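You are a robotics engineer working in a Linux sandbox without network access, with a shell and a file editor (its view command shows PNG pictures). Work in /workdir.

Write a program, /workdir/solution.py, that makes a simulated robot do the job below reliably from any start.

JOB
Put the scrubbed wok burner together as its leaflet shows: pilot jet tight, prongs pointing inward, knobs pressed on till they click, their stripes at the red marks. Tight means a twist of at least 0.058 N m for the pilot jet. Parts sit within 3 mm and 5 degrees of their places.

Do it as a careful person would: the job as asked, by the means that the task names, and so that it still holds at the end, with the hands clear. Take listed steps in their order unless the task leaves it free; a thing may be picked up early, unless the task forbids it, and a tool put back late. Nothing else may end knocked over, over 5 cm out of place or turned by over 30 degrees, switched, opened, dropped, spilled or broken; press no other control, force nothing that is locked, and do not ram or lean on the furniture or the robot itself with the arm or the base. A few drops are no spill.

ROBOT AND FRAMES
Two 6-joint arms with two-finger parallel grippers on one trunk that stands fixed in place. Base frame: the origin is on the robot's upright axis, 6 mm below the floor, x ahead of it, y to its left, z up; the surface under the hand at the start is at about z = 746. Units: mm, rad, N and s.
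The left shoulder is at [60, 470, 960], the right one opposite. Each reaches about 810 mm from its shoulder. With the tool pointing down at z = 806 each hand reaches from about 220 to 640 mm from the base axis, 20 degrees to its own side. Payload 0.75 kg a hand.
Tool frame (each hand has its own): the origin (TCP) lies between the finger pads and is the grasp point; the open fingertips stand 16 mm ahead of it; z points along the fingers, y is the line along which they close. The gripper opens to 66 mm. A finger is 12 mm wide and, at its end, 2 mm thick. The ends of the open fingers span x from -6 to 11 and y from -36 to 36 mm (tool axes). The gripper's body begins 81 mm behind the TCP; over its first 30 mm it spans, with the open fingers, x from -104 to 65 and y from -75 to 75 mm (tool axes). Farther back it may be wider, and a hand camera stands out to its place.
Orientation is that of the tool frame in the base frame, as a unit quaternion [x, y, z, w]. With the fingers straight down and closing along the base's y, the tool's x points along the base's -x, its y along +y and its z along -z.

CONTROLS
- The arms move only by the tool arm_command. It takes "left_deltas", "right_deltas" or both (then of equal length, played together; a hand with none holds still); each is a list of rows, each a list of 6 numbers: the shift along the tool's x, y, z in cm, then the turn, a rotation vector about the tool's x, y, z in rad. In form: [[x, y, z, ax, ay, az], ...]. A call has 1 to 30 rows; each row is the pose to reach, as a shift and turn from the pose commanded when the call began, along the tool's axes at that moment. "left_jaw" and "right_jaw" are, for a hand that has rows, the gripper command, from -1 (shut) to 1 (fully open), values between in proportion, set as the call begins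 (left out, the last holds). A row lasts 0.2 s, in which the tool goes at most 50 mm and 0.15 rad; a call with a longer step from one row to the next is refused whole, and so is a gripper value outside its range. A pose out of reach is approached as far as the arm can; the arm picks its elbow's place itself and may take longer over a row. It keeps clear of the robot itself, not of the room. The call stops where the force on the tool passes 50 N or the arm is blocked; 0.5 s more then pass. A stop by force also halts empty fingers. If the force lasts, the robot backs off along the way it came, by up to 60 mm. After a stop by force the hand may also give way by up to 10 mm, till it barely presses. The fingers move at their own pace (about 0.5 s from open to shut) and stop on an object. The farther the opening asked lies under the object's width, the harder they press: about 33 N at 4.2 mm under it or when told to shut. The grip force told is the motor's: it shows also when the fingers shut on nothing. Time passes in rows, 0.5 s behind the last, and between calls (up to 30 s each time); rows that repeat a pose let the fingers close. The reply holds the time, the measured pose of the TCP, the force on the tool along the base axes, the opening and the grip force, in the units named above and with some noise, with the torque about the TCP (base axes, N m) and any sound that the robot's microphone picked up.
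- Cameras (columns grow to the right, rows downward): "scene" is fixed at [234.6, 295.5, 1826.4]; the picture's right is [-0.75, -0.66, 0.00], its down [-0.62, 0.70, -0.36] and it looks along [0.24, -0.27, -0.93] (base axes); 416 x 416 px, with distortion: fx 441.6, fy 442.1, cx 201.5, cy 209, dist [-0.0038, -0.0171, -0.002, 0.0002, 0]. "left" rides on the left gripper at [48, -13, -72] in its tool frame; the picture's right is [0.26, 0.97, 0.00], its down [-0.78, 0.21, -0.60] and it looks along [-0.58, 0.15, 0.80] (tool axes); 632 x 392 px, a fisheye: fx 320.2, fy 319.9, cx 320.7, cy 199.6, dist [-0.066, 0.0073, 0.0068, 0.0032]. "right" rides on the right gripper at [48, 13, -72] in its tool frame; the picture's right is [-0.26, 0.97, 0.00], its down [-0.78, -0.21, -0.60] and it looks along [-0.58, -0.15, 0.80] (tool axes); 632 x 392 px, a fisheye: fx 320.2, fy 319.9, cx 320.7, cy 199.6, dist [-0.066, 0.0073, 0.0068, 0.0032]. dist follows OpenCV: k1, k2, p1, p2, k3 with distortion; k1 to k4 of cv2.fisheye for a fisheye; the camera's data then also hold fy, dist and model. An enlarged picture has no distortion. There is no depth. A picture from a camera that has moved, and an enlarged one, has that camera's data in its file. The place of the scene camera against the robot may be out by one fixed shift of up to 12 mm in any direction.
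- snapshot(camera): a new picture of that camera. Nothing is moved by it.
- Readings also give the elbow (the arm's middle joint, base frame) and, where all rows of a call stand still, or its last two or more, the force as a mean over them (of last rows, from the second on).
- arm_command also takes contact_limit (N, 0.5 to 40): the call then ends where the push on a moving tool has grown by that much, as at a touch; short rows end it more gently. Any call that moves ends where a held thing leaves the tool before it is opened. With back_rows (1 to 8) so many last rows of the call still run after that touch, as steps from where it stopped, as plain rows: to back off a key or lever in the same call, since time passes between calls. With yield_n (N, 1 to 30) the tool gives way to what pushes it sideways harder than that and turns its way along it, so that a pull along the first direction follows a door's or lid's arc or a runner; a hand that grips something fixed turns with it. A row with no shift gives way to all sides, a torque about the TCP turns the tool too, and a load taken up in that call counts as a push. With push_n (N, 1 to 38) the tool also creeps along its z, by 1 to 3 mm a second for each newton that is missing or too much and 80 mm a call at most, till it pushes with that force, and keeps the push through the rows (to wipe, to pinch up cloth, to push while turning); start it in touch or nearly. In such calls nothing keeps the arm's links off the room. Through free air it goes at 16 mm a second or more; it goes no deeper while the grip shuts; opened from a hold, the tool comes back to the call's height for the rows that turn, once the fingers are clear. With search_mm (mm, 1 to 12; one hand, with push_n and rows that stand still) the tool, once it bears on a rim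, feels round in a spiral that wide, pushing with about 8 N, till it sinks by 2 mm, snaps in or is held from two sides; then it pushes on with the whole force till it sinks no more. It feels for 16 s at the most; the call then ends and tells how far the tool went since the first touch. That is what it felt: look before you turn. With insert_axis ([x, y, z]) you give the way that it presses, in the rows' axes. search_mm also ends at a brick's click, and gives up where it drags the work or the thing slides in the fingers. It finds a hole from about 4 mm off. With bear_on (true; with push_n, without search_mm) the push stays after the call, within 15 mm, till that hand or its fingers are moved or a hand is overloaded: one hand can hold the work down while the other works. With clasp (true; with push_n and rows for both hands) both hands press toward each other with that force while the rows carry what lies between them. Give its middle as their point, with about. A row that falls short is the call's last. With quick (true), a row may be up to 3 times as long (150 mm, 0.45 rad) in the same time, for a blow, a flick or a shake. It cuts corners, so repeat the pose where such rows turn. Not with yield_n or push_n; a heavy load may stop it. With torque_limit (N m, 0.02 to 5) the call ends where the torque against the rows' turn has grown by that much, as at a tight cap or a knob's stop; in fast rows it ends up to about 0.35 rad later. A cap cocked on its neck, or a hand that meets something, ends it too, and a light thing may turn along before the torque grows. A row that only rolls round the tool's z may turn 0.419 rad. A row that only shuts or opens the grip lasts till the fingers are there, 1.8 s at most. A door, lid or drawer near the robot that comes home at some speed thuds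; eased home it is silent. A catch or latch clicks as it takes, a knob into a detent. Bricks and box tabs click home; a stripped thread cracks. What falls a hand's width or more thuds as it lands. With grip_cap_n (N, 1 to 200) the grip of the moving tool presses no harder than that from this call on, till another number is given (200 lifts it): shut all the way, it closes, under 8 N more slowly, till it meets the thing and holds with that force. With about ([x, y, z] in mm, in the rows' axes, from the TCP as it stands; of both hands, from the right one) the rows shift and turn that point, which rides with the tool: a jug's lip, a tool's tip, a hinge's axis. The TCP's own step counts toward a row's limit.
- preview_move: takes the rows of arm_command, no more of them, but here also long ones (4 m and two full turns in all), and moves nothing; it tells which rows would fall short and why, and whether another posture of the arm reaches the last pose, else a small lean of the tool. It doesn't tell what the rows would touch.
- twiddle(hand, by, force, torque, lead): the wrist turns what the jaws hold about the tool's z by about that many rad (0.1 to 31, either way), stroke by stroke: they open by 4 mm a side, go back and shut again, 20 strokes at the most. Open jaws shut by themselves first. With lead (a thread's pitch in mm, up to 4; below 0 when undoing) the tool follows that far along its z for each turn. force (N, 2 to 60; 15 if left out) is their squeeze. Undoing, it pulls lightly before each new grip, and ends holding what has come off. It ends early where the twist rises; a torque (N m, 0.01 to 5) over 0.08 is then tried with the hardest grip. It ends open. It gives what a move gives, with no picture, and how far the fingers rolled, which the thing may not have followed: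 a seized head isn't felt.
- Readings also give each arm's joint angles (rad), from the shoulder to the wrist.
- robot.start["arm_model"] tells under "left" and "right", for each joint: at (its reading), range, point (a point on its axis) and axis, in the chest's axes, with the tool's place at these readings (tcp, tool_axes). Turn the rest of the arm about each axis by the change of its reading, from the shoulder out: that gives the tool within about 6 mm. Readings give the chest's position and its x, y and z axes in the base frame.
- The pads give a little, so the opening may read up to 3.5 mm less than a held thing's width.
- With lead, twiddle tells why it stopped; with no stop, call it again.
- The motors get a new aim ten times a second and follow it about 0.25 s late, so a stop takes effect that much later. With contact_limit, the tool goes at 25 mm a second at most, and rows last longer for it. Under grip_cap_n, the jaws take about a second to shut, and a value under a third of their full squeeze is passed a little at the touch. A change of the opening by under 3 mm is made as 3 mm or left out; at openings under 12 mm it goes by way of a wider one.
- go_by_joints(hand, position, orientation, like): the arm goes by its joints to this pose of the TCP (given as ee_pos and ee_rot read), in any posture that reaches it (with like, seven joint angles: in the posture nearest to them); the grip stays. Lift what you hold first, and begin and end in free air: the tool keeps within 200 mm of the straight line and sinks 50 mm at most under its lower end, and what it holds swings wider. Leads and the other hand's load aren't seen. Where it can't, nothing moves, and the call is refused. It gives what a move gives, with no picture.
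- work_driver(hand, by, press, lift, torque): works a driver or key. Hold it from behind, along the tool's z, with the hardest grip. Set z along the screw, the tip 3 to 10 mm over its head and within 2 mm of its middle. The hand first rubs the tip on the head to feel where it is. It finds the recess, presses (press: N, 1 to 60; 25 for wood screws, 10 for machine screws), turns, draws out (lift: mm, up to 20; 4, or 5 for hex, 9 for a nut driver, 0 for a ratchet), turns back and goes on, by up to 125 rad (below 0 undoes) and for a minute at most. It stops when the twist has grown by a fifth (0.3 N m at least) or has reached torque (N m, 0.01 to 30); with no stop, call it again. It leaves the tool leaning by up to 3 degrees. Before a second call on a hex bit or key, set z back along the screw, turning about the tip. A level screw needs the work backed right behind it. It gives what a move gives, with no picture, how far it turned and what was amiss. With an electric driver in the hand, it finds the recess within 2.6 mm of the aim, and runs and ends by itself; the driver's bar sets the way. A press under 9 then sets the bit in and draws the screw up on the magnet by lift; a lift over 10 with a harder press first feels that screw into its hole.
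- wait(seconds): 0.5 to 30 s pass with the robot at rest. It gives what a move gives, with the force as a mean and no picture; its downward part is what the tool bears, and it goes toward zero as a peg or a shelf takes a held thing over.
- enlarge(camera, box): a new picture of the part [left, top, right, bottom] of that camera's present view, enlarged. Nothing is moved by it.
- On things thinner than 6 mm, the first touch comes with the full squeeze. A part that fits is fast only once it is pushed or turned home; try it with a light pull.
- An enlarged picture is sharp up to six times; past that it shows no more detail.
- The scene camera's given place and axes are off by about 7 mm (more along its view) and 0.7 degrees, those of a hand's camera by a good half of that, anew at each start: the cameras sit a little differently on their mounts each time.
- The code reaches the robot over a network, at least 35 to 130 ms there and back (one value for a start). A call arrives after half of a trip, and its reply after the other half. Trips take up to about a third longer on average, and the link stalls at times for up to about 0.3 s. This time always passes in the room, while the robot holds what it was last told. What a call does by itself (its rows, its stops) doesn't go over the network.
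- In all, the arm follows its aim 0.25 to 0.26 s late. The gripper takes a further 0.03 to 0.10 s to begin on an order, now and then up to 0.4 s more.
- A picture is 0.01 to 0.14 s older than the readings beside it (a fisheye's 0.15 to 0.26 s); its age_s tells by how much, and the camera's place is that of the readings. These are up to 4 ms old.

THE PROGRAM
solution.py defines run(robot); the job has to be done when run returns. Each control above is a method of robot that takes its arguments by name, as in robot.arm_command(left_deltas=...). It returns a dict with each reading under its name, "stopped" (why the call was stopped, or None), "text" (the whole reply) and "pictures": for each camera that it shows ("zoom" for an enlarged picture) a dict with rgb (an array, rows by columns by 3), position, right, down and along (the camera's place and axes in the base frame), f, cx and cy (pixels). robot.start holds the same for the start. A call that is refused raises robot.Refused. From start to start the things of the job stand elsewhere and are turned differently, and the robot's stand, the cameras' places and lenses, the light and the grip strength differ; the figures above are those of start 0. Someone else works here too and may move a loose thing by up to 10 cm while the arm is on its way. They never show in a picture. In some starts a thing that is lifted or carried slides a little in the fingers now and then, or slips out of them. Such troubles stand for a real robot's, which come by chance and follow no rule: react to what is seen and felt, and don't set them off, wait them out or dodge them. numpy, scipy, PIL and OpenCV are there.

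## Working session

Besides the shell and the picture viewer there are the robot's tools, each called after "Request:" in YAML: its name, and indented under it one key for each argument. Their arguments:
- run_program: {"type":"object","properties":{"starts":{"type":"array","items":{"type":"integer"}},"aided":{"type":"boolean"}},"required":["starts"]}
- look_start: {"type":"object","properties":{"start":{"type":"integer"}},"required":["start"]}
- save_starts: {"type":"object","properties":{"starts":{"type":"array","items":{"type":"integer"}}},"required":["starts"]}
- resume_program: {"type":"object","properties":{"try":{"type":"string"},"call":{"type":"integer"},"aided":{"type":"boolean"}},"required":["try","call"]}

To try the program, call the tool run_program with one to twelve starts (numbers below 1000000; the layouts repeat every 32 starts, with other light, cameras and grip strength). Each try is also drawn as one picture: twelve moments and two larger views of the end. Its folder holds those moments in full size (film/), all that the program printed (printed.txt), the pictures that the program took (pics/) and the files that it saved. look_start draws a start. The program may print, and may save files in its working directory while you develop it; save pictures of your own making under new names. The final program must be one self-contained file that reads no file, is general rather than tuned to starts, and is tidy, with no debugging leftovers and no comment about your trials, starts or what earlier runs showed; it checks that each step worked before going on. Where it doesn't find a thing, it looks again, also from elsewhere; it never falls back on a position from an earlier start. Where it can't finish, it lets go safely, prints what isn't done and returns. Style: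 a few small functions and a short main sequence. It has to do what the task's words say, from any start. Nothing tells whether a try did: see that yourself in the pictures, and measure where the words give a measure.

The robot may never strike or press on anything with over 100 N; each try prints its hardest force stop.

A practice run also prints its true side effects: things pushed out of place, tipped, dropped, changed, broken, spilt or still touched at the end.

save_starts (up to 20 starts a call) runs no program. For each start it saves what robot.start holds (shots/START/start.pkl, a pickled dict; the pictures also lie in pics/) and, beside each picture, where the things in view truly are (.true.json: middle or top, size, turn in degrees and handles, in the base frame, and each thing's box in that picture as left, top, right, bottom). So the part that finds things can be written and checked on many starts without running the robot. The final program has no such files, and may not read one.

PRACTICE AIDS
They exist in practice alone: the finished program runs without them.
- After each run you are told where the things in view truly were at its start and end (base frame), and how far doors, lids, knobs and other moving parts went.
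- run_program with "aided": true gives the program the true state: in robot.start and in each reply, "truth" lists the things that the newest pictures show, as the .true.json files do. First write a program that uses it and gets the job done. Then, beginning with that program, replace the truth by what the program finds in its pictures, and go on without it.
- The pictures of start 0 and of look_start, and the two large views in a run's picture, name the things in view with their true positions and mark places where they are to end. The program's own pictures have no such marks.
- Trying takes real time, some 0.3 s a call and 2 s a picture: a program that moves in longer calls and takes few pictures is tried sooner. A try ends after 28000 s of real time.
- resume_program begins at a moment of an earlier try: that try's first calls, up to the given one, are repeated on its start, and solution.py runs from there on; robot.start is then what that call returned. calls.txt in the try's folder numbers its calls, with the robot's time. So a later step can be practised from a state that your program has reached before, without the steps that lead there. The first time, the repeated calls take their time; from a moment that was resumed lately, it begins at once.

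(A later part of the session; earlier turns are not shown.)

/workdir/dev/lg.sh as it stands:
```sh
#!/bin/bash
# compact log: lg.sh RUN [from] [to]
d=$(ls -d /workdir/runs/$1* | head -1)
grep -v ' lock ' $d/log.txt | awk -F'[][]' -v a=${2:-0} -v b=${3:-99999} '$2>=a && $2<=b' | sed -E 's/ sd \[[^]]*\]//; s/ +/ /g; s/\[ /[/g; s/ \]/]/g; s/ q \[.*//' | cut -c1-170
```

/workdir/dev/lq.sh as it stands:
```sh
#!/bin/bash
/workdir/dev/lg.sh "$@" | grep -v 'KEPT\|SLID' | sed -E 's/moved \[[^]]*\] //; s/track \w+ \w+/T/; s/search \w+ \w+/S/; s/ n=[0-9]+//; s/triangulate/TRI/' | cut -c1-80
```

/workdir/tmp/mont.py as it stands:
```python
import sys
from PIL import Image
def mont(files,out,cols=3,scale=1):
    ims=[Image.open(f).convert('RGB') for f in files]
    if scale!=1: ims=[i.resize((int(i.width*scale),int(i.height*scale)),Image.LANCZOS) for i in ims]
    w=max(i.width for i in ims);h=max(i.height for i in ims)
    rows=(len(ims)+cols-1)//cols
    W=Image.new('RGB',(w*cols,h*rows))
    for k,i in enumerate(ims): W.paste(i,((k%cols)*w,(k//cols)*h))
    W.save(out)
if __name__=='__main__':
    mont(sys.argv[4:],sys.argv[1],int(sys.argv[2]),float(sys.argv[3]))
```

```bash
cd /workdir && grep '!!' runs/041_start30/log.txt | cut -c1-100; dev/lq.sh 041_start30 314 395 | head -26; ls runs/041_start30/o03[2-5]*.jpg | head -12 | xargs -n1 basename | tr '\n' ' '; dev/lq.sh 041_start15 1021 1069 | head -30
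```

```text
[320] !! stopped in row 4 (left hand): the held thing left the tool; the commanded pose is now the m
[315] lower False F 1.0/1.0 [0.9 -0.3 0.6] [-0. 0.1 -0.1]
[317] jaws 0 41.4 33.1
[317] carry inner burner left slant 46 up w 42 op 41.4 cost 2.6 last [-0. 0. 0.]
[319] T 0.63 at [-261.8 -81.1 -46.2] t2.1 truth[0.6 0.4 -0.8] t1
[320] !! stopped in row 4 (left hand): the held thing left the tool; the command
[321] MISHAP the left arm was stopped
[323] jaws 10.0 9.9 0.0
[326] jaws 76.0 66.0 0.1
[332] T 0.06 at [-236.3 -88.5 29.2] t5.4 truth[-61.5 4.6 -88.1] t82
[334] S 0.42 [-280.4 -83.3 -40.2] t77 truth[1.2 -1.3 -3.4] t82
[335] S 0.28 [-202. -230. -42.7] t64 truth[-114.4 147.4 -5.2] t82
[336] S 0.41 [169.9 -182.9 -24.5] t89 truth[-468.5 120.6 -14.7] t82
[337] S 0.21 [-168.1 -118.5 20.2] t112 truth[-111.8 36.1 -51.9] t82
[338] S 0.35 [-97.3 49.1 45.5] t150 truth[-194.1 -124.3 -67.2] t82
[339] S 0.34 [-363.4 -115.3 83.] t93 truth[71.7 51.8 -121.] t82
[349] S 0.23 [-170.4 -214.6 -42.4] t65 truth[-124.6 150.2 -5.] t82
[350] S 0.13 [-203.7 34.4 -1.8] t60 truth[-112.3 -116.6 -47.1] t82
[351] S 0.40 [19.2 -596.5 -15.7] t129 truth[-317.4 498.7 -10.7] t82
[352] S 0.46 [-83.8 -78.7 20.5] t90 truth[-228.9 -17.7 -59.6] t82
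[353] S 0.29 [40.7 -57.1 14.3] t61 truth[-351.2 -12.3 -62.8] t82
[354] S 0.31 [-87. 82.5 14.7] t66 truth[-222.8 -150.3 -61.8] t82
[358] T 0.26 at [-3.3 11.1 -4.8] t2.3 truth[-295.2 -92.5 -54.2] t82
[360] S 0.32 [-46.2 -194.3 8.4] t117 truth[-263.3 126.2 -38.4] t82
[361] S none
[362] S none
[363] S none
o0332.jpg o0334.jpg o0335.jpg o0336.jpg o0337.jpg o0338.jpg o0339.jpg o0349.jpg o0350.jpg o0351.jpg o0352.jpg o0353.jpg [1021] T 0.89 at [-0.9 -0.2 26.2] t0.1 truth[0.3 0.2 -0.2] t0
[1021] seated True [0.8 0. 0. 0.]
[1021] STEP wok prong
[1022] T 0.80 at [-71.8 72.1 0.1] t0.3 truth[0.1 -0.6 -0.1] t0
[1022] seated True [0.3 -0. 0.5 0.2]
[1022] STEP wok prong
[1025] T 0.74 at [70. -73.9 1.] t0.6 truth[3.4 3.6 -1.2] t0
[1025] seated False [2.8 1. 0.6 3.6]
[1025] pick wok prong right slant 50 up w 55 op 65.8 cost 6.8 last [71.4 -71.4 0
[1030] T 0.77 at [71.8 -71.5 -0.] t0.4 truth[0.9 0.3 -0.1] t0
[1038] lower False F 0.6/0.4 [0.4 -0.9 -4.] [-0.3 0.1 -0.3]
[1045] lower False F 1.1/0.3 [-0.6 -0.4 -1.6] [-0. 0.3 0.]
[1050] lower False F 1.1/2.2 [-0.8 -0.7 -0.1] [0. 0.1 0.1]
[1052] jaws 0 54.7 33.5
[1061] lower True F 9.2/6.6 [2.6 1.7 2.2] [0.9 -0.7 0.1]
[1064] jaws 64.7 64.6 0.1
[1066] T 0.78 at [71.7 -72.1 -0.1] t0.3 truth[1.2 0.8 0.1] t0
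[1066] seated True [0.3 -0. 0.6 0.]
[1069] T 0.76 at [71.8 -72. 0.3] t0.4 truth[0.4 0.8 -0.3] t0
[1069] seated True [0.7 0.3 0.4 0.2]
[1069] STEP wok prong
```

```bash
cd /workdir && ls runs/041_start30/film | tr '\n' ' '; ls runs/041_start30/pics | wc -l; python3 tmp/mont.py tmp/m.jpg 2 0.7 runs/041_start30/o0334.jpg runs/041_start30/o0332.jpg; grep 'search' runs/041_start30/log.txt | sed -E 's/ +/ /g; s/\[ /[/g' | awk -F'truth\\[' '{split($2,a," "); if (a[1]*a[1]+a[2]*a[2]<600) print}' | cut -c1-90 | head -12
```

```text
00_0s.png 01_44s.png 02_92s.png 03_136s.png 04_195s.png 05_283s.png 06_392s.png 07_544s.png 08_749s.png 09_875s.png 10_1031s.png 11_1186s.png 878
[14] search wind guard 0.90 [41.8 293.1 -44.5] t0 truth[-2.8 0.3 -0.5] t0
[15] search flame ring 0.93 [-45.4 -290.6 -44.2] t0 truth[2.7 -0.5 -0.8] t0
[16] search burner ring 0.86 [91.1 -330.6 -44.5] t1 truth[2.4 2.2 -1. ] t0
[17] search gas knob 0.85 [-143.4 -376.9 -47.7] t30 truth[3.6 -0.7 -1.2] t29
[18] search gas knob 0.85 [-188.7 -293.3 -48.2] t27 truth[3.4 -1.9 -1. ] t27
[19] search flame crown 0.91 [-4.7 -191. -44.7] t1 truth[1.4 0.8 -0.8] t0
[20] search inner burner 0.88 [-85.1 -189.3 -44.9] t0 truth[1.6 -0.6 -0.1] t0
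[21] search pilot jet 0.88 [-218.8 -112.4 -49.7] t90 truth[0.8 -2.5 -0.1] t90
[334] search inner burner 0.42 [-280.4 -83.3 -40.2] t77 truth[1.2 -1.3 -3.4] t82
[361] search inner burner none
[362] search inner burner none
[363] search inner burner none
```

View /workdir/tmp/m.jpg

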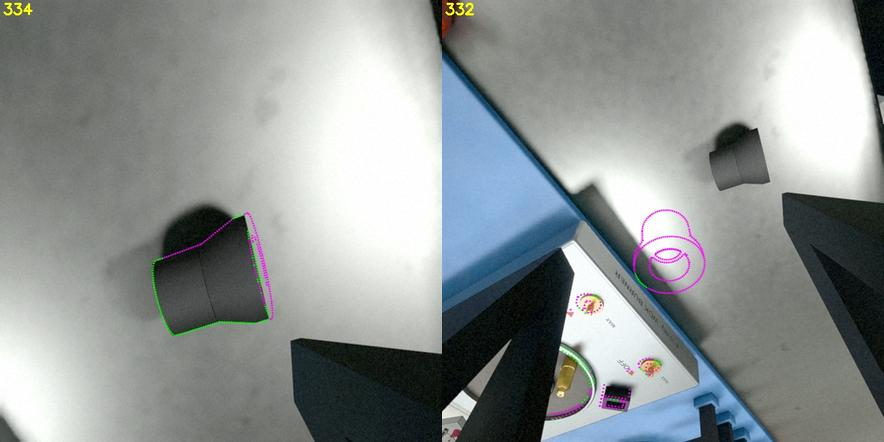

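```bash
cd /workdir && grep -n -E '^(1[0-3]|34[4-9]) ' runs/041_start30/calls.txt | tr '\n' ';'; ls runs/041_start30/pics | grep png | sed -n '1,12p' | tr '\n' ' '; awk '$1<=346 && /enlarge|snapshot/' runs/041_start30/calls.txt | wc -l; sed -n 1,50p src/3vis.py | grep -A9 'def tone'
```

```text
10:10 14.2 s enlarge;11:11 14.3 s enlarge;12:12 14.4 s enlarge;13:13 14.5 s enlarge;344:344 555.4 s enlarge;345:345 555.6 s enlarge;346:346 555.7 s enlarge;347:347 555.8 s enlarge;348:348 555.9 s enlarge;349:349 556.3 s enlarge;000_left.png 000_right.png 000_scene.png 006_zoom.png 007_zoom.png 009_zoom.png 010_zoom.png 011_zoom.png 012_zoom.png 013_zoom.png 014_zoom.png 015_zoom.png 86
    def tone(self, name):
        """How much each pixel is of a tone, from 0 to 1."""
        r, g, b = cv2.split(cv2.GaussianBlur(self.rgb.astype("f4") / 255, (0, 0), 1))
        red, yellow, blue = np.array([r - g, np.minimum(r, g) - b, b - r]) / (r + g + b + .1)
        factors = {"red": [red / .3], "brass": [yellow / .2, 2.5 - red / .1], "iron": [2.5 - np.maximum(r, b) / .2, 1.3 - blue / .15],
                   "edge": [norm(np.gradient(self.look, axis=(0, 1)), axis=(0, 3)) / .06]}
        return np.clip(factors[name], 0, 1).prod(0)

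    def project(self, points):
        p = apply(inv(self.pose), points)
```

```bash
cd /workdir; ls src; wc -l src/*.py
```

```text
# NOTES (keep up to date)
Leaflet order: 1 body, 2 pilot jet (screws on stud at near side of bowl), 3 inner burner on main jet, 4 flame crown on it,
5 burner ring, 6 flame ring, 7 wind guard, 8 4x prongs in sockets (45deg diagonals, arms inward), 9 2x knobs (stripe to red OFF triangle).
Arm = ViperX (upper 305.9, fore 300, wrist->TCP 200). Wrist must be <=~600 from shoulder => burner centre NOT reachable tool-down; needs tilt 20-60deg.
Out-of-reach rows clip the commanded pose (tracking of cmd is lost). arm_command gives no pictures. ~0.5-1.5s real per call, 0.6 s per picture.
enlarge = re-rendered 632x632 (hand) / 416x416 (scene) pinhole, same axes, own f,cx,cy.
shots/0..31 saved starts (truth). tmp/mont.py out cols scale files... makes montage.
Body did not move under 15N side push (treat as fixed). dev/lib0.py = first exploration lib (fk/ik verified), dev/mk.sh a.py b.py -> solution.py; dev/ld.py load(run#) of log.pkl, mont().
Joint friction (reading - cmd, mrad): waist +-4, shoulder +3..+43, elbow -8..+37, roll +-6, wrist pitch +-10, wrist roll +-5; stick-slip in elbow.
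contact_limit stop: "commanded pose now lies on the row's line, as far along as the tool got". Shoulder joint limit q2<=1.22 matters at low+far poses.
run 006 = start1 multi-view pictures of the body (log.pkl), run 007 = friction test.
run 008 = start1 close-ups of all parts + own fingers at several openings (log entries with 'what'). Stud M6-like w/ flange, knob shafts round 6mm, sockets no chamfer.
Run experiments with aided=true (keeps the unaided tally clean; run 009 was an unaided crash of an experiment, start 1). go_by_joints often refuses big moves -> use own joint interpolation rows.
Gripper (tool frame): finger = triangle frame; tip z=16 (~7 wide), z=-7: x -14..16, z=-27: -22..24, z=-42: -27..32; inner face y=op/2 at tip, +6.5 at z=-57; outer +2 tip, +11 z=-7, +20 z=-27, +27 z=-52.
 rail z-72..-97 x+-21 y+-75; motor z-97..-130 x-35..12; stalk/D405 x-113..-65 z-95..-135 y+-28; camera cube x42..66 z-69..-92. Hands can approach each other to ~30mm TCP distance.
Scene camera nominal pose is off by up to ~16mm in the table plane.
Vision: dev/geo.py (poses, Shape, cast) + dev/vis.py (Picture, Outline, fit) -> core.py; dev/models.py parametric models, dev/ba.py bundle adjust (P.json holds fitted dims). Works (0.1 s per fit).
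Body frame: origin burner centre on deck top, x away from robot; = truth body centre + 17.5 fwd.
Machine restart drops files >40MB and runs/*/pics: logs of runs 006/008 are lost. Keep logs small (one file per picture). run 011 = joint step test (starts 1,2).
1geo.py
2parts.py
3vis.py
4kin.py
5arm.py
6see.py
7plan.py
8bench.py
9act.py
dbg.py
full.py
mk.sh
x1.py
x10.py
x11.py
x12.py
x2.py
x3.py
x4.py
x5.py
x6.py
x7.py
x8.py
x9.py
   160 src/1geo.py
   105 src/2parts.py
   138 src/3vis.py
    49 src/4kin.py
   236 src/5arm.py
   116 src/6see.py
   185 src/7plan.py
   223 src/8bench.py
   353 src/9act.py
   110 src/dbg.py
     6 src/full.py
    23 src/x1.py
    11 src/x10.py
     4 src/x11.py
    27 src/x12.py
     4 src/x2.py
    32 src/x3.py
    11 src/x4.py
     9 src/x5.py
    22 src/x6.py
    10 src/x7.py
    26 src/x8.py
     6 src/x9.py
  1866 total
```

```bash
cd /workdir; cat src/1geo.py src/2parts.py src/3vis.py
```

```text
"""Assembles the wok burner: every part is found, gripped and seated by fitting its shape to the cameras' pictures."""
from contextlib import suppress
from functools import lru_cache
from itertools import product

import cv2
import numpy as np
from numpy.linalg import inv, norm
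from scipy.optimize import least_squares
from scipy.spatial.distance import cdist
from scipy.spatial.transform import Rotation

# ---------------------------------------------------------------- poses (4 x 4, mm)

DEG, ORIGIN = np.pi / 180, np.eye(4)


def shift(x=0.0, y=0.0, z=0.0):
    T = np.eye(4)
    T[:3, 3] = x, y, z
    return T


def motion(twist):
    """The pose for three shifts and a rotation vector."""
    T = shift(*twist[:3])
    T[:3, :3] = Rotation.from_rotvec(twist[3:]).as_matrix()
    return T


def twist_of(T):
    return np.concatenate([T[..., :3, 3], Rotation.from_matrix(T[..., :3, :3]).as_rotvec()], -1)


def turn(axis, angle):
    T, c, s = np.tile(np.eye(4), np.shape(angle) + (1, 1)), np.cos(angle), np.sin(angle)
    i, j = {"x": (1, 2), "y": (2, 0), "z": (0, 1)}[axis]
    T[..., i, i], T[..., i, j], T[..., j, i], T[..., j, j] = c, -s, s, c
    return T


def spins(count):
    return turn("z", np.arange(count) * 2 * np.pi / count)


def apply(T, points):
    return np.asarray(points, float) @ T[:3, :3].T + T[:3, 3]


def unit(v):
    return v / np.maximum(norm(v, axis=-1, keepdims=True), 1e-9)


def blur(mm, rad):
    """The covariance of a pose that is known to within so much."""
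    return np.diag(np.r_[np.broadcast_to(mm, 3), np.broadcast_to(rad, 3)] ** 2)


def about(point, T):
    """The motion T, done about a point."""
    return shift(*point) @ T @ shift(*-np.asarray(point, float))


# ---------------------------------------------------------------- shapes

# How each material looks: brightness, yellowness, redness.
IRON, BRASS, STEEL, BOWL = (.25, 0, 0), (.6, .7, .1), (.7, 0, 0), (.36, .08, .03)
RED, WHITE, BLUE, BENCH, MIRROR = (.12, .3, .7), (.8, 0, 0), (.42, -.4, -.15), (.6, 0, 0), (.4, -.2, -.07)


def lathe(profile, sides=48):
    """Rings of a body of revolution; the profile (radius, height) runs outward along its foot first."""
    a = np.arange(sides) * 2 * np.pi / sides
    return np.array([np.c_[r * np.cos(a), r * np.sin(a), np.full(sides, z)] for r, z in profile])


def boxes(*levels):
    """Rings of a stack of rectangles (x0, x1, y0, y1, z)."""
    return np.array([[(x0, y0, z), (x1, y0, z), (x1, y1, z), (x0, y1, z)] for x0, x1, y0, y1, z in levels], float)


def capped(rings, centre=None):
    """Closes both ends of a stack of rings."""
    ends = [np.tile(r.mean(0) if centre is None else [*centre, r[0, 2]], (len(r), 1)) for r in (rings[0], rings[-1])]
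    return np.array([ends[0], *rings, ends[1]])


def block(x0, x1, y0, y1, z0, z1):
    return capped(boxes((x0, x1, y0, y1, z0), (x0, x1, y0, y1, z1)))


class Shape:
    """A surface of quads, made of pieces (rings, look), with its edges and a cloud of points on it."""

    def __init__(self, *pieces, rounding=0):
        self.rounding, quads, looks, edges, sides = rounding, [], [], [], []
        for rings, look in pieces:
            ahead = np.roll(rings, -1, 1)
            q = np.stack([rings[:-1], ahead[:-1], ahead[1:], rings[1:]], 2)
            n = unit(np.cross(q[:, :, 2] - q[:, :, 0], q[:, :, 3] - q[:, :, 1]))
            none = np.zeros_like(n[:1])
            edges += [np.stack([rings, ahead], 2), np.stack([rings[:-1], rings[1:]], 2)]
            sides += [np.stack([np.r_[none, n], np.r_[n, none]], 2), np.stack([np.roll(n, 1, 1), n], 2)]
            quads.append(q.reshape(-1, 4, 3))
            looks.append(np.tile(look, (len(quads[-1]), 1)))
        self.quads, self.looks = np.concatenate(quads), np.concatenate(looks)
        self.normals = unit(np.cross(self.quads[:, 2] - self.quads[:, 0], self.quads[:, 3] - self.quads[:, 1]))
        self.edges = np.concatenate([e.reshape(-1, 2, 3) for e in edges])
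        self.sides = np.concatenate([s.reshape(-1, 2, 3) for s in sides])
        self.sharp = (self.sides[:, 0] * self.sides[:, 1]).sum(1) < .9
        corners = self.quads.reshape(-1, 3)
        self.middle = (corners.min(0) + corners.max(0)) / 2
        self.radius = norm(corners - self.middle, axis=1).max()

    def contours(self, eye):
        """For each crease and outline that faces an eye: its two ends, and the first of them as it shows on a rounded edge."""
        height, both = (self.sides * (eye - self.edges[:, :1])).sum(2, keepdims=True), self.sides.sum(1, keepdims=True)
        facing = (height > 0).sum(1, keepdims=True)
        outward = unit(np.where(facing == 1, (abs(height[:, ::-1]) * self.sides).sum(1, keepdims=True), both))
        inset = self.rounding * (outward - 2 * both / np.maximum((both * both).sum(2, keepdims=True), 1))
        return np.concatenate([self.edges, self.edges[:, :1] + inset], 1)[np.where(self.sharp, facing.ravel() > 0, facing.ravel() == 1)]

    @lru_cache(None)
    def cloud(self, spacing):
        points = []
        for a, b, c, d in self.quads:
            s = np.linspace(0, 1, int(max(norm(b - a), norm(c - d)) / spacing) + 2)[:, None, None]
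            t = np.linspace(0, 1, int(max(norm(d - a), norm(c - b)) / spacing) + 2)[None, :, None]
            points.append(((a + s * (b - a)) * (1 - t) + (d + s * (c - d)) * t).reshape(-1, 3))
        points = np.concatenate(points)
        return points[np.unique(np.round(points / (.8 * spacing)), axis=0, return_index=True)[1]]


def cast(eye, rays, things):
    """Distance and shaded look of what each ray meets among the things (shape, pose)."""
    depth, look = np.full(len(rays), np.inf), np.full((len(rays), 3), np.nan)
    for shape, T in things:
        origin, d = apply(inv(T), eye), rays @ T[:3, :3]
        to = shape.middle - origin
        near = np.flatnonzero((d @ to > np.sqrt(max(to @ to - shape.radius ** 2, 0))) | (norm(to) < shape.radius))
        height = ((shape.quads[:, 0] - origin) * shape.normals).sum(1)
        front = np.flatnonzero(height < -1e-6)
        if not len(near) or not len(front):
            continue
        q, d32 = shape.quads[front] - origin, d[near].astype("f4")
        walls = np.cross(np.roll(q, -1, 1), q).astype("f4")
        inside = d32 @ walls[:, 0].T >= 0
        for k in (1, 2, 3):
            inside &= d32 @ walls[:, k].T >= 0
        ray, face = np.nonzero(inside)
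        ray, face = near[ray], front[face]
        t = height[face] / np.minimum((d[ray] * shape.normals[face]).sum(1), -1e-9)
        order = np.argsort(-t)
        order = order[t[order] < depth[ray[order]]]
        ray, face = ray[order], face[order]
        depth[ray], look[ray] = t[order], shape.looks[face]
        look[ray, 0] *= .35 + .65 * np.clip(1.4 * shape.normals[face] @ T[2, :3], 0, 1)
    return depth, look


# ---------------------------------------------------------------- the burner, its parts and the gripper
# The world frame lies in the middle of the burner, on the deck of its body, with x pointing away from the knobs.

DECK, BOARD_TOP, TABLE_TOP = np.array([-25, 0, 0]), -45, -57
SOCKETS = [turn("z", a * DEG) @ shift(-101) for a in (-135, 135, 45, -45)]
HOLDERS = [shift(-146, 178.5 + 52 * k, BOARD_TOP) for k in range(4)]
STUD, SHAFTS = shift(-64), [shift(-131, 50), shift(-131, -50)]


def sleeve(T, height):
    outer, inner = (-14.6, 14.6, -10.6, 10.6), (-10.6, 10.6, -6.6, 6.6)
    return apply(T, boxes((*outer, -3), (*outer, height), (*inner, height), (*inner, -3)))


def patch(*corners):
    return capped(np.array([corners], float))[1:]


BODY = Shape((lathe([(73, 1), (0, 1)]), BOWL), (lathe([(77, -3), (77, 5.5), (75.5, 7), (73, 7), (73, 1)]), STEEL),
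             (lathe([(31, 1), (31, 6.5), (29.5, 8), (27, 8), (27, 1)], 32), IRON),
             (lathe([(8.7, 1), (8.7, 16.5), (7.2, 18), (3.8, 18)], 24), BRASS), (lathe([(3.8, 18), (0, 18)], 24), IRON),
             (apply(STUD, lathe([(6, 1), (6, 2.8), (3, 2.8), (3, 10.6), (2, 12.3), (0, 12.3)], 16)), BRASS),
             *[(apply(T, lathe([(11, -3), (11, 3.2), (2.9, 3.2), (2.9, 13.3), (2.1, 14.4), (0, 14.4)], 24)), BRASS) for T in SHAFTS],
             *[(apply(T, patch((20.8, 0, .05), (28, -4.3, .05), (28, 4.3, .05))), RED) for T in SHAFTS],
             *[(sleeve(T, 16), IRON) for T in SOCKETS])
CASING = Shape((block(-158.5, 110, -110, 110, BOARD_TOP, 0), STEEL), rounding=4)
BOARD = Shape((block(-180, 160, -370, 370, TABLE_TOP, BOARD_TOP), BLUE), *[(sleeve(T, 14), BLUE) for T in HOLDERS])
TABLE = Shape((block(-420, 300, -595, 700, TABLE_TOP - 30, TABLE_TOP), BENCH))
SURROUNDINGS = [(CASING, ORIGIN), (BOARD, ORIGIN), (TABLE, ORIGIN)]


def mirrored(rings, opening, look):
    rings = capped(np.array(rings, float)) + [0, opening / 2 + .2, 0]
    return (rings, look), ((rings * [1, -1, 1])[:, ::-1], look)


@lru_cache(None)
def fingertips(opening):
    return Shape(*mirrored([[(-15.1, 3.45, -25), (20.85, 3.45, -25), (16.3, 19.7, -25), (-11, 19.7, -25)],
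                            [(-1.43, 0, 16), (8.8, 0, 16), (8.2, 1.8, 16), (-1, 1.8, 16)]], opening, (0, 0, 0)))


@lru_cache(None)
def knuckles(opening):
    return Shape(*mirrored(boxes((-30, 27, 5, 28, -72), (-23, 27, 4, 27, -46), (-21, 27, 4, 25, -38), (-16, 21, 3, 20, -24)), opening, IRON))


PALM = Shape(*[(block(*b), IRON) for b in ((-21, 24, -75, 75, -100, -72), (-66, 24, -32, 32, -200, -97),
                                           (-113, -65, -28, 28, -140, -95), (40, 66, -27, 27, -95, -69))])
CAMERA = 48, 0, -72


def hand_cloud(opening):
    """Points on a hand and between its fingers."""
    return np.concatenate([*(fingertips(round(opening * k)).cloud(5) for k in (.3, .65, 1)), knuckles(round(opening)).cloud(12), PALM.cloud(12)])


def grips(point, across, reach, width, opening, slants=(0, 60), penalty=0):
    """Tool poses, in a part's frame, that pinch it across an axis at a point, from a range of slants about that axis."""
    line = shift(*point) @ {"x": turn("z", np.pi / 2), "y": ORIGIN, "z": turn("x", np.pi / 2)}[across]
    return [dict(pose=line @ turn("y", np.pi + slant * DEG) @ flip @ shift(-3.6, 0, -reach), width=width, opening=opening, penalty=penalty)
            for slant in range(-175, 181, 5) if slants[0] <= abs(slant) <= slants[1] for flip in spins(2)]


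class Kind:
    """A sort of part: its shape and grips, how deep it enters its seat, and how it shows from above."""

    def __init__(self, name, shape, grips, depth, spot, tilts=(0,), round=True, drop=0, weight=.5):
        self.name, self.shape, self.grips, self.depth, self.spot, self.tilts, self.round = name, shape, grips, depth, spot, tilts, round
        self.alike, self.drop, self.weight = spins(36 if round else 1), drop, weight


JET = Kind("pilot jet", Shape((lathe([(0, 0), (3.2, 0)], 16), IRON), (lathe([(3.2, 0), (7, 0), (7, 11.6), (0, 11.6)], 24), BRASS),
                              (lathe([(7.5, 11.6), (7.5, 29.8), (3.5, 36.5), (0, 36.5)], 6), BRASS),
                              (lathe([(3.9, 34), (3.9, 39.3), (2.2, 40.2), (0, 40.2)], 16), BRASS)),
           grips((0, 0, 22), "y", 14, 14, 30, (0, 95)) + grips((0, 0, 20), "z", 14.5, 40, 54, (0, 0), 6)
           + [grip for z in (8, 18, 28) for grip in grips((0, 0, z), "y", 14, 14, 23, (85, 95), 8)], 7.8, ("brass", 0, 11, 10), (90,))
INNER = Kind("inner burner", Shape((lathe([(9.5, 0), (16, 0), (16, 19.8), (21, 34.2), (21, 40), (12.8, 40), (11.85, 39), (11.85, 20),
                                           (9.5, 20), (9.5, 0)], 32), IRON)),
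             grips((0, 0, 36), "y", 8, 42, 60) + grips((0, 0, 12), "y", 13, 32, 50, (85, 140), 6), 17, ("iron", 0, 21, 35))
CROWN = Kind("flame crown", Shape((lathe([(0, 0), (11.2, 0)], 32), MIRROR),
                                  (lathe([(11.2, 0), (11.2, 7.2), (21, 7.2), (21, 18.3), (16.5, 22.2), (0, 23)], 32), BRASS)),
             grips((0, 0, 15), "y", 13, 42, 60, (0, 140)), 7, ("brass", 0, 21, 18))
RING = Kind("burner ring", Shape((lathe([(33.8, 0), (51, 0), (53, 2), (53, 24), (51, 26), (36, 26), (36, 31.6), (34.5, 33), (32, 33),
                                         (32, 1.8), (33.8, 0)]), IRON)),
            grips((0, 42, 33.5), "y", -3, 22, 36, (0, 25)) + grips((0, 34, 29), "y", 16, 4, 16, (0, 50), 40),
            7, ("iron", 32, 53, 24), (0, 12), drop=13, weight=5)
FLAME = Kind("flame ring", Shape((lathe([(38.8, 0), (53, 0), (53, 12.8), (50.6, 16), (36.8, 16), (36.8, 2), (38.8, 0)]), BRASS)),
             grips((0, 44.5, 19.5), "y", 4, 16, 32), 7, ("brass", 37, 53, 14), (0, 12), drop=10, weight=3)
GUARD = Kind("wind guard", Shape((lathe([(78, 46), (78, 1.7), (79.5, 0), (81.2, 0), (81.2, 46)], 64), MIRROR),
                                 (lathe([(81.2, 46), (78, 46)], 64), WHITE)), grips((0, 79.5, 38), "y", 8, 4, 18), 7, ("edge", 77, 82, 46), weight=3)
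PRONG_SIDE = np.array([(-10, 0), (10, 0), (10, 54.8), (45, 54.8), (45, 64), (0, 82), (-10, 82)])
PRONG_GRIPS = (grips((4, 0, 68), "y", 6, 12, 30, (0, 70)) + grips((24, 0, 64), "y", 10, 12, 30, (0, 70), 1)
               + grips((17.5, 0, 60), "x", 10, 55, 66, (0, 70), 2) + grips((17.5, 0, 60), "x", 16, 55, 66, (0, 70), 6)
               + [grip for z in (20, 42) for grip in grips((0, 0, z), "x", 14, 20, 34, (75, 115), 6)])
PRONG = Kind("wok prong", Shape((apply(turn("x", np.pi / 2), capped(np.array([np.insert(PRONG_SIDE, 2, y, 1) for y in (-6, 6)]), (0, 65))), IRON),
                                rounding=1.3),
             [grip for grip in PRONG_GRIPS if norm(apply(grip["pose"], CAMERA)[:2] * [.7, 1]) > 26], 16, ("iron", 0, 12, 12), (0, 57, 90), False, weight=2)
SOCKET = Kind("socket", Shape((sleeve(ORIGIN, 16), IRON)), grips((0, 0, 11), "y", 12, 21, 40), 0, None, round=False)
KNOB = Kind("gas knob", Shape((lathe([(0, 0), (3.4, 0)], 16), (-.5, .3, .5)), (lathe([(3.4, 0), (18.8, 0), (18.8, 11.4), (0, 11.4)], 32), RED),
                              (block(-18.2, 18.2, -5.6, 5.6, 11.4, 29.6), RED),
                              (patch((2.6, -1.6, 29.8), (18, -1.6, 29.8), (18, 1.6, 29.8), (2.6, 1.6, 29.8)), WHITE)),
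            grips((0, 0, 21), "y", 12, 11, 30, (0, 90)) + grips((0, 0, 17), "x", 12, 36, 54, (0, 130), 3), 11, ("red", 0, 18, 15), (0, 30), False)


# ---------------------------------------------------------------- pictures and fitting

class Picture:
    """A camera's picture, as brightness, yellowness and redness, with its lens, its pose and what blocks its view."""

    def __init__(self, data, pose=None, masks=()):
        self.given = shift(*data["position"])
        self.given[:3, :3] = Rotation.from_matrix(np.c_[data["right"], data["down"], data["along"]]).as_matrix()
        self.pose = self.given if pose is None else pose
        self.masks = [(shape, inv(self.pose) @ T) for shape, T in masks]
        self.focus = np.array([data["f"], data.get("fy", data["f"])])
        self.centre = np.array([data["cx"], data["cy"]]) - .5
        self.fisheye = data["dist"] if data.get("model") == "fisheye" else None
        self.rgb = data["rgb"]
        r, g, b = cv2.split(cv2.GaussianBlur(self.rgb.astype("f4") / 255, (0, 0), .8))
        gain = 1 / (cv2.GaussianBlur((r + g + b) / 3, (0, 0), 8) + .3)
        self.look = cv2.merge([.2 * (r + g + b), np.minimum(r, g) - b + .3 * (r - b), r - g]) * gain[..., None]
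        self.size = np.array(self.rgb.shape[1::-1])

    def tone(self, name):
        """How much each pixel is of a tone, from 0 to 1."""
        r, g, b = cv2.split(cv2.GaussianBlur(self.rgb.astype("f4") / 255, (0, 0), 1))
        red, yellow, blue = np.array([r - g, np.minimum(r, g) - b, b - r]) / (r + g + b + .1)
        factors = {"red": [red / .3], "brass": [yellow / .2, 2.5 - red / .1], "iron": [2.5 - np.maximum(r, b) / .2, 1.3 - blue / .15],
                   "edge": [norm(np.gradient(self.look, axis=(0, 1)), axis=(0, 3)) / .06]}
        return np.clip(factors[name], 0, 1).prod(0)

    def project(self, points):
        p = apply(inv(self.pose), points)
        if self.fisheye is None:
            return self.centre + self.focus * p[..., :2] / np.maximum(p[..., 2:], 1e-3)
        r = norm(p[..., :2], axis=-1, keepdims=True) + 1e-9
        a = np.minimum(np.arctan2(r, p[..., 2:]), 1.3)
        return self.centre + self.focus * p[..., :2] / r * a * np.polyval([*self.fisheye[::-1], 1], a * a)

    def holds(self, pixels, margin=3):
        inside = ((pixels > margin) & (pixels < self.size - 1 - margin)).all(-1)
        return inside if self.fisheye is None else inside & (norm(pixels - self.centre, axis=-1) < 305)

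    def free(self, rays):
        """How far the view is free along these rays."""
        return cast(np.zeros(3), rays @ self.pose[:3, :3], self.masks)[0]

    def at(self, pixels):
        flat = pixels.reshape(len(pixels), -1, 2).astype("f4")
        return cv2.remap(self.look, flat, None, cv2.INTER_LINEAR, borderMode=cv2.BORDER_REPLICATE).reshape(*pixels.shape[:-1], 3)


class Outline:
    """Points on the edges that some things should show in a picture, and the change of look across each."""

    def __init__(self, picture, things, others=(), count=500):
        self.picture, eye = picture, picture.pose[:3, 3]
        ends = np.concatenate([apply(T, shape.contours(apply(inv(T), eye))) for shape, T in things])
        a, b = ends[:, 0], ends[:, 1]
        length = norm(unit(b - eye) - unit(a - eye), axis=1) * picture.focus[0]
        length *= picture.holds(picture.project((a + b) / 2)) | (length > 40)
        marks = np.arange(1.5, length.sum(), max(3, length.sum() / (2 * count)))
        k = np.searchsorted(np.cumsum(length), marks)
        along = (np.cumsum(length)[k] - marks) / length[k]
        points, tangent = b[k] + along[:, None] * (a - b)[k], unit(b - a)[k]
        keep = picture.holds(picture.project(points))
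        points, tangent, inset = points[keep], tangent[keep], (ends[:, 2] - a)[k[keep]]
        rays, distance = unit(points - eye), norm(points - eye, axis=1)
        across = unit(np.cross(rays, tangent)) / picture.focus[0]
        fan = np.concatenate([rays, rays - 1.6 * across, rays + 1.6 * across])
        depth, look = cast(eye, fan, [*things, *others])
        depth, look = depth.reshape(3, -1), look.reshape(3, -1, 3)
        step = look[2] - look[1]
        keep = (depth[0] > distance - .5) & (depth[1:].max(0) > distance - 6) & ~(norm(step, axis=1) < .06)
        aside = across * (3 + picture.focus[0] / 150)
        keep[keep] = picture.free(np.r_[(rays - aside)[keep], (rays + aside)[keep]]).reshape(2, -1).min(0) > distance[keep] - 2
        self.points, self.step = (points + inset)[keep], step[keep]
        self.normal = unit(picture.project(self.points + (across * distance[:, None])[keep]) - picture.project(self.points))
        self.weight = np.clip(np.nan_to_num(norm(self.step, axis=1), nan=.2) / .3, .3, 1)

    def response(self, pixels):
        """How well the picture changes as expected at these pixels (points x places x 2), from 0 to 1."""
        n = self.normal[:, None]
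        change = self.picture.at(pixels + n) - self.picture.at(pixels - n)
        signed, size = (change * unit(np.nan_to_num(self.step))[:, None]).sum(2), norm(change, axis=2)
        return np.where(np.isnan(self.step[:, :1]), .7 * size, np.maximum(signed, 0) + .15 * size)

    def peaks(self, points, reach):
        """Offsets along the normals and strengths of the four best edges near each point."""
        s = np.arange(-reach - 1, reach + 1.1, .5 if reach < 8 else 1)
        start = self.picture.project(points)
        line = start[:, None] + s[None, :, None] * self.normal[:, None]
        side = self.normal[:, None, ::-1] * [1.2, -1.2]
        r = (self.response(line - side) + self.response(line) + self.response(line + side)) / 3
        a, b, c = r[:, :-2], r[:, 1:-1], r[:, 2:]
        strength = np.where((b > a) & (b >= c), b, 0)
        place = s[1:-1] + (s[1] - s[0]) * np.clip((c - a) / (2 * np.maximum(2 * b - a - c, 1e-9)), -.5, .5)
        best = np.argsort(-strength, 1)[:, :4]
        strength = np.take_along_axis(strength, best, 1) / (.06 * self.weight[:, None])
        return (start * self.normal).sum(1)[:, None] + np.take_along_axis(place, best, 1), strength ** 2 / (1 + strength ** 2)

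    def slide(self, reach, stride=1):
        """The shift in the picture, within reach, at which the outline fits best, and its score."""
        g = np.arange(-reach, reach + 1, stride)
        shifts = np.stack(np.meshgrid(g, g), 2).reshape(-1, 2)
        r = self.response(self.picture.project(self.points)[:, None] + shifts) / (.06 * self.weight[:, None])
        score = self.weight @ (r * r / (1 + r * r)) / (self.weight.sum() + 3)
        return shifts[score.argmax()], score.max()


def fit(pictures, things, others=(), pivot=None, sigma=(10, .1), reaches=(12, 5, 3), count=500):
    """The rigid motion of the things that makes their edges meet those in the pictures, its score and covariance.

    sigma gives the spread expected of the shift and of the turn about the pivot: two or six numbers, or a covariance."""
    pivot = apply(things[0][1], things[0][0].middle) if pivot is None else pivot
    prior = inv(sigma) if np.ndim(sigma) == 2 else np.diag(np.repeat(sigma, 6 // len(sigma)) ** -2.)
    x, score, info = np.zeros(6), 0., prior
    for reach in reaches:
        M = about(pivot, motion(x))
        outlines = [Outline(p, [(s, M @ T) for s, T in things], others, count) for p in pictures]
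        outlines = [(o, apply(inv(M), o.points), *o.peaks(o.points, reach)) for o in outlines if len(o.points) > 5]
        if not outlines:
            return M, 0., inv(prior)
        for width in np.geomspace(reach / 2, max(reach / 6, .7), 5):
            M, info, pull, met, due = about(pivot, motion(x)), prior.copy(), -prior @ x, 0, 3
            for o, points, places, strength in outlines:
                p = apply(M, points)
                now = o.picture.project(p)
                slope = np.stack([((o.picture.project(p + .01 * e) - now) * o.normal).sum(1) * 100 for e in np.eye(3)], 1)
                J = np.c_[slope, np.cross(p - pivot - x[:3], slope)]
                gap = places - (now * o.normal).sum(1)[:, None]
                w = strength * np.exp(-gap ** 2 / (2 * width ** 2))
                w *= (o.weight / (w.sum(1) + .15) / (4 * width ** 2))[:, None]
                info += J.T @ (J * w.sum(1)[:, None])
                pull += J.T @ (w * gap).sum(1)
                met += o.weight @ (strength * np.exp(-gap ** 2 / 4.5)).max(1)
                due += o.weight.sum()
            step = np.linalg.solve(info, pull)
            x, score = np.r_[x[:3] + step[:3], twist_of(motion(step) @ motion(x))[3:]], met / due
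    return about(pivot, motion(x)), score, inv(info)
```

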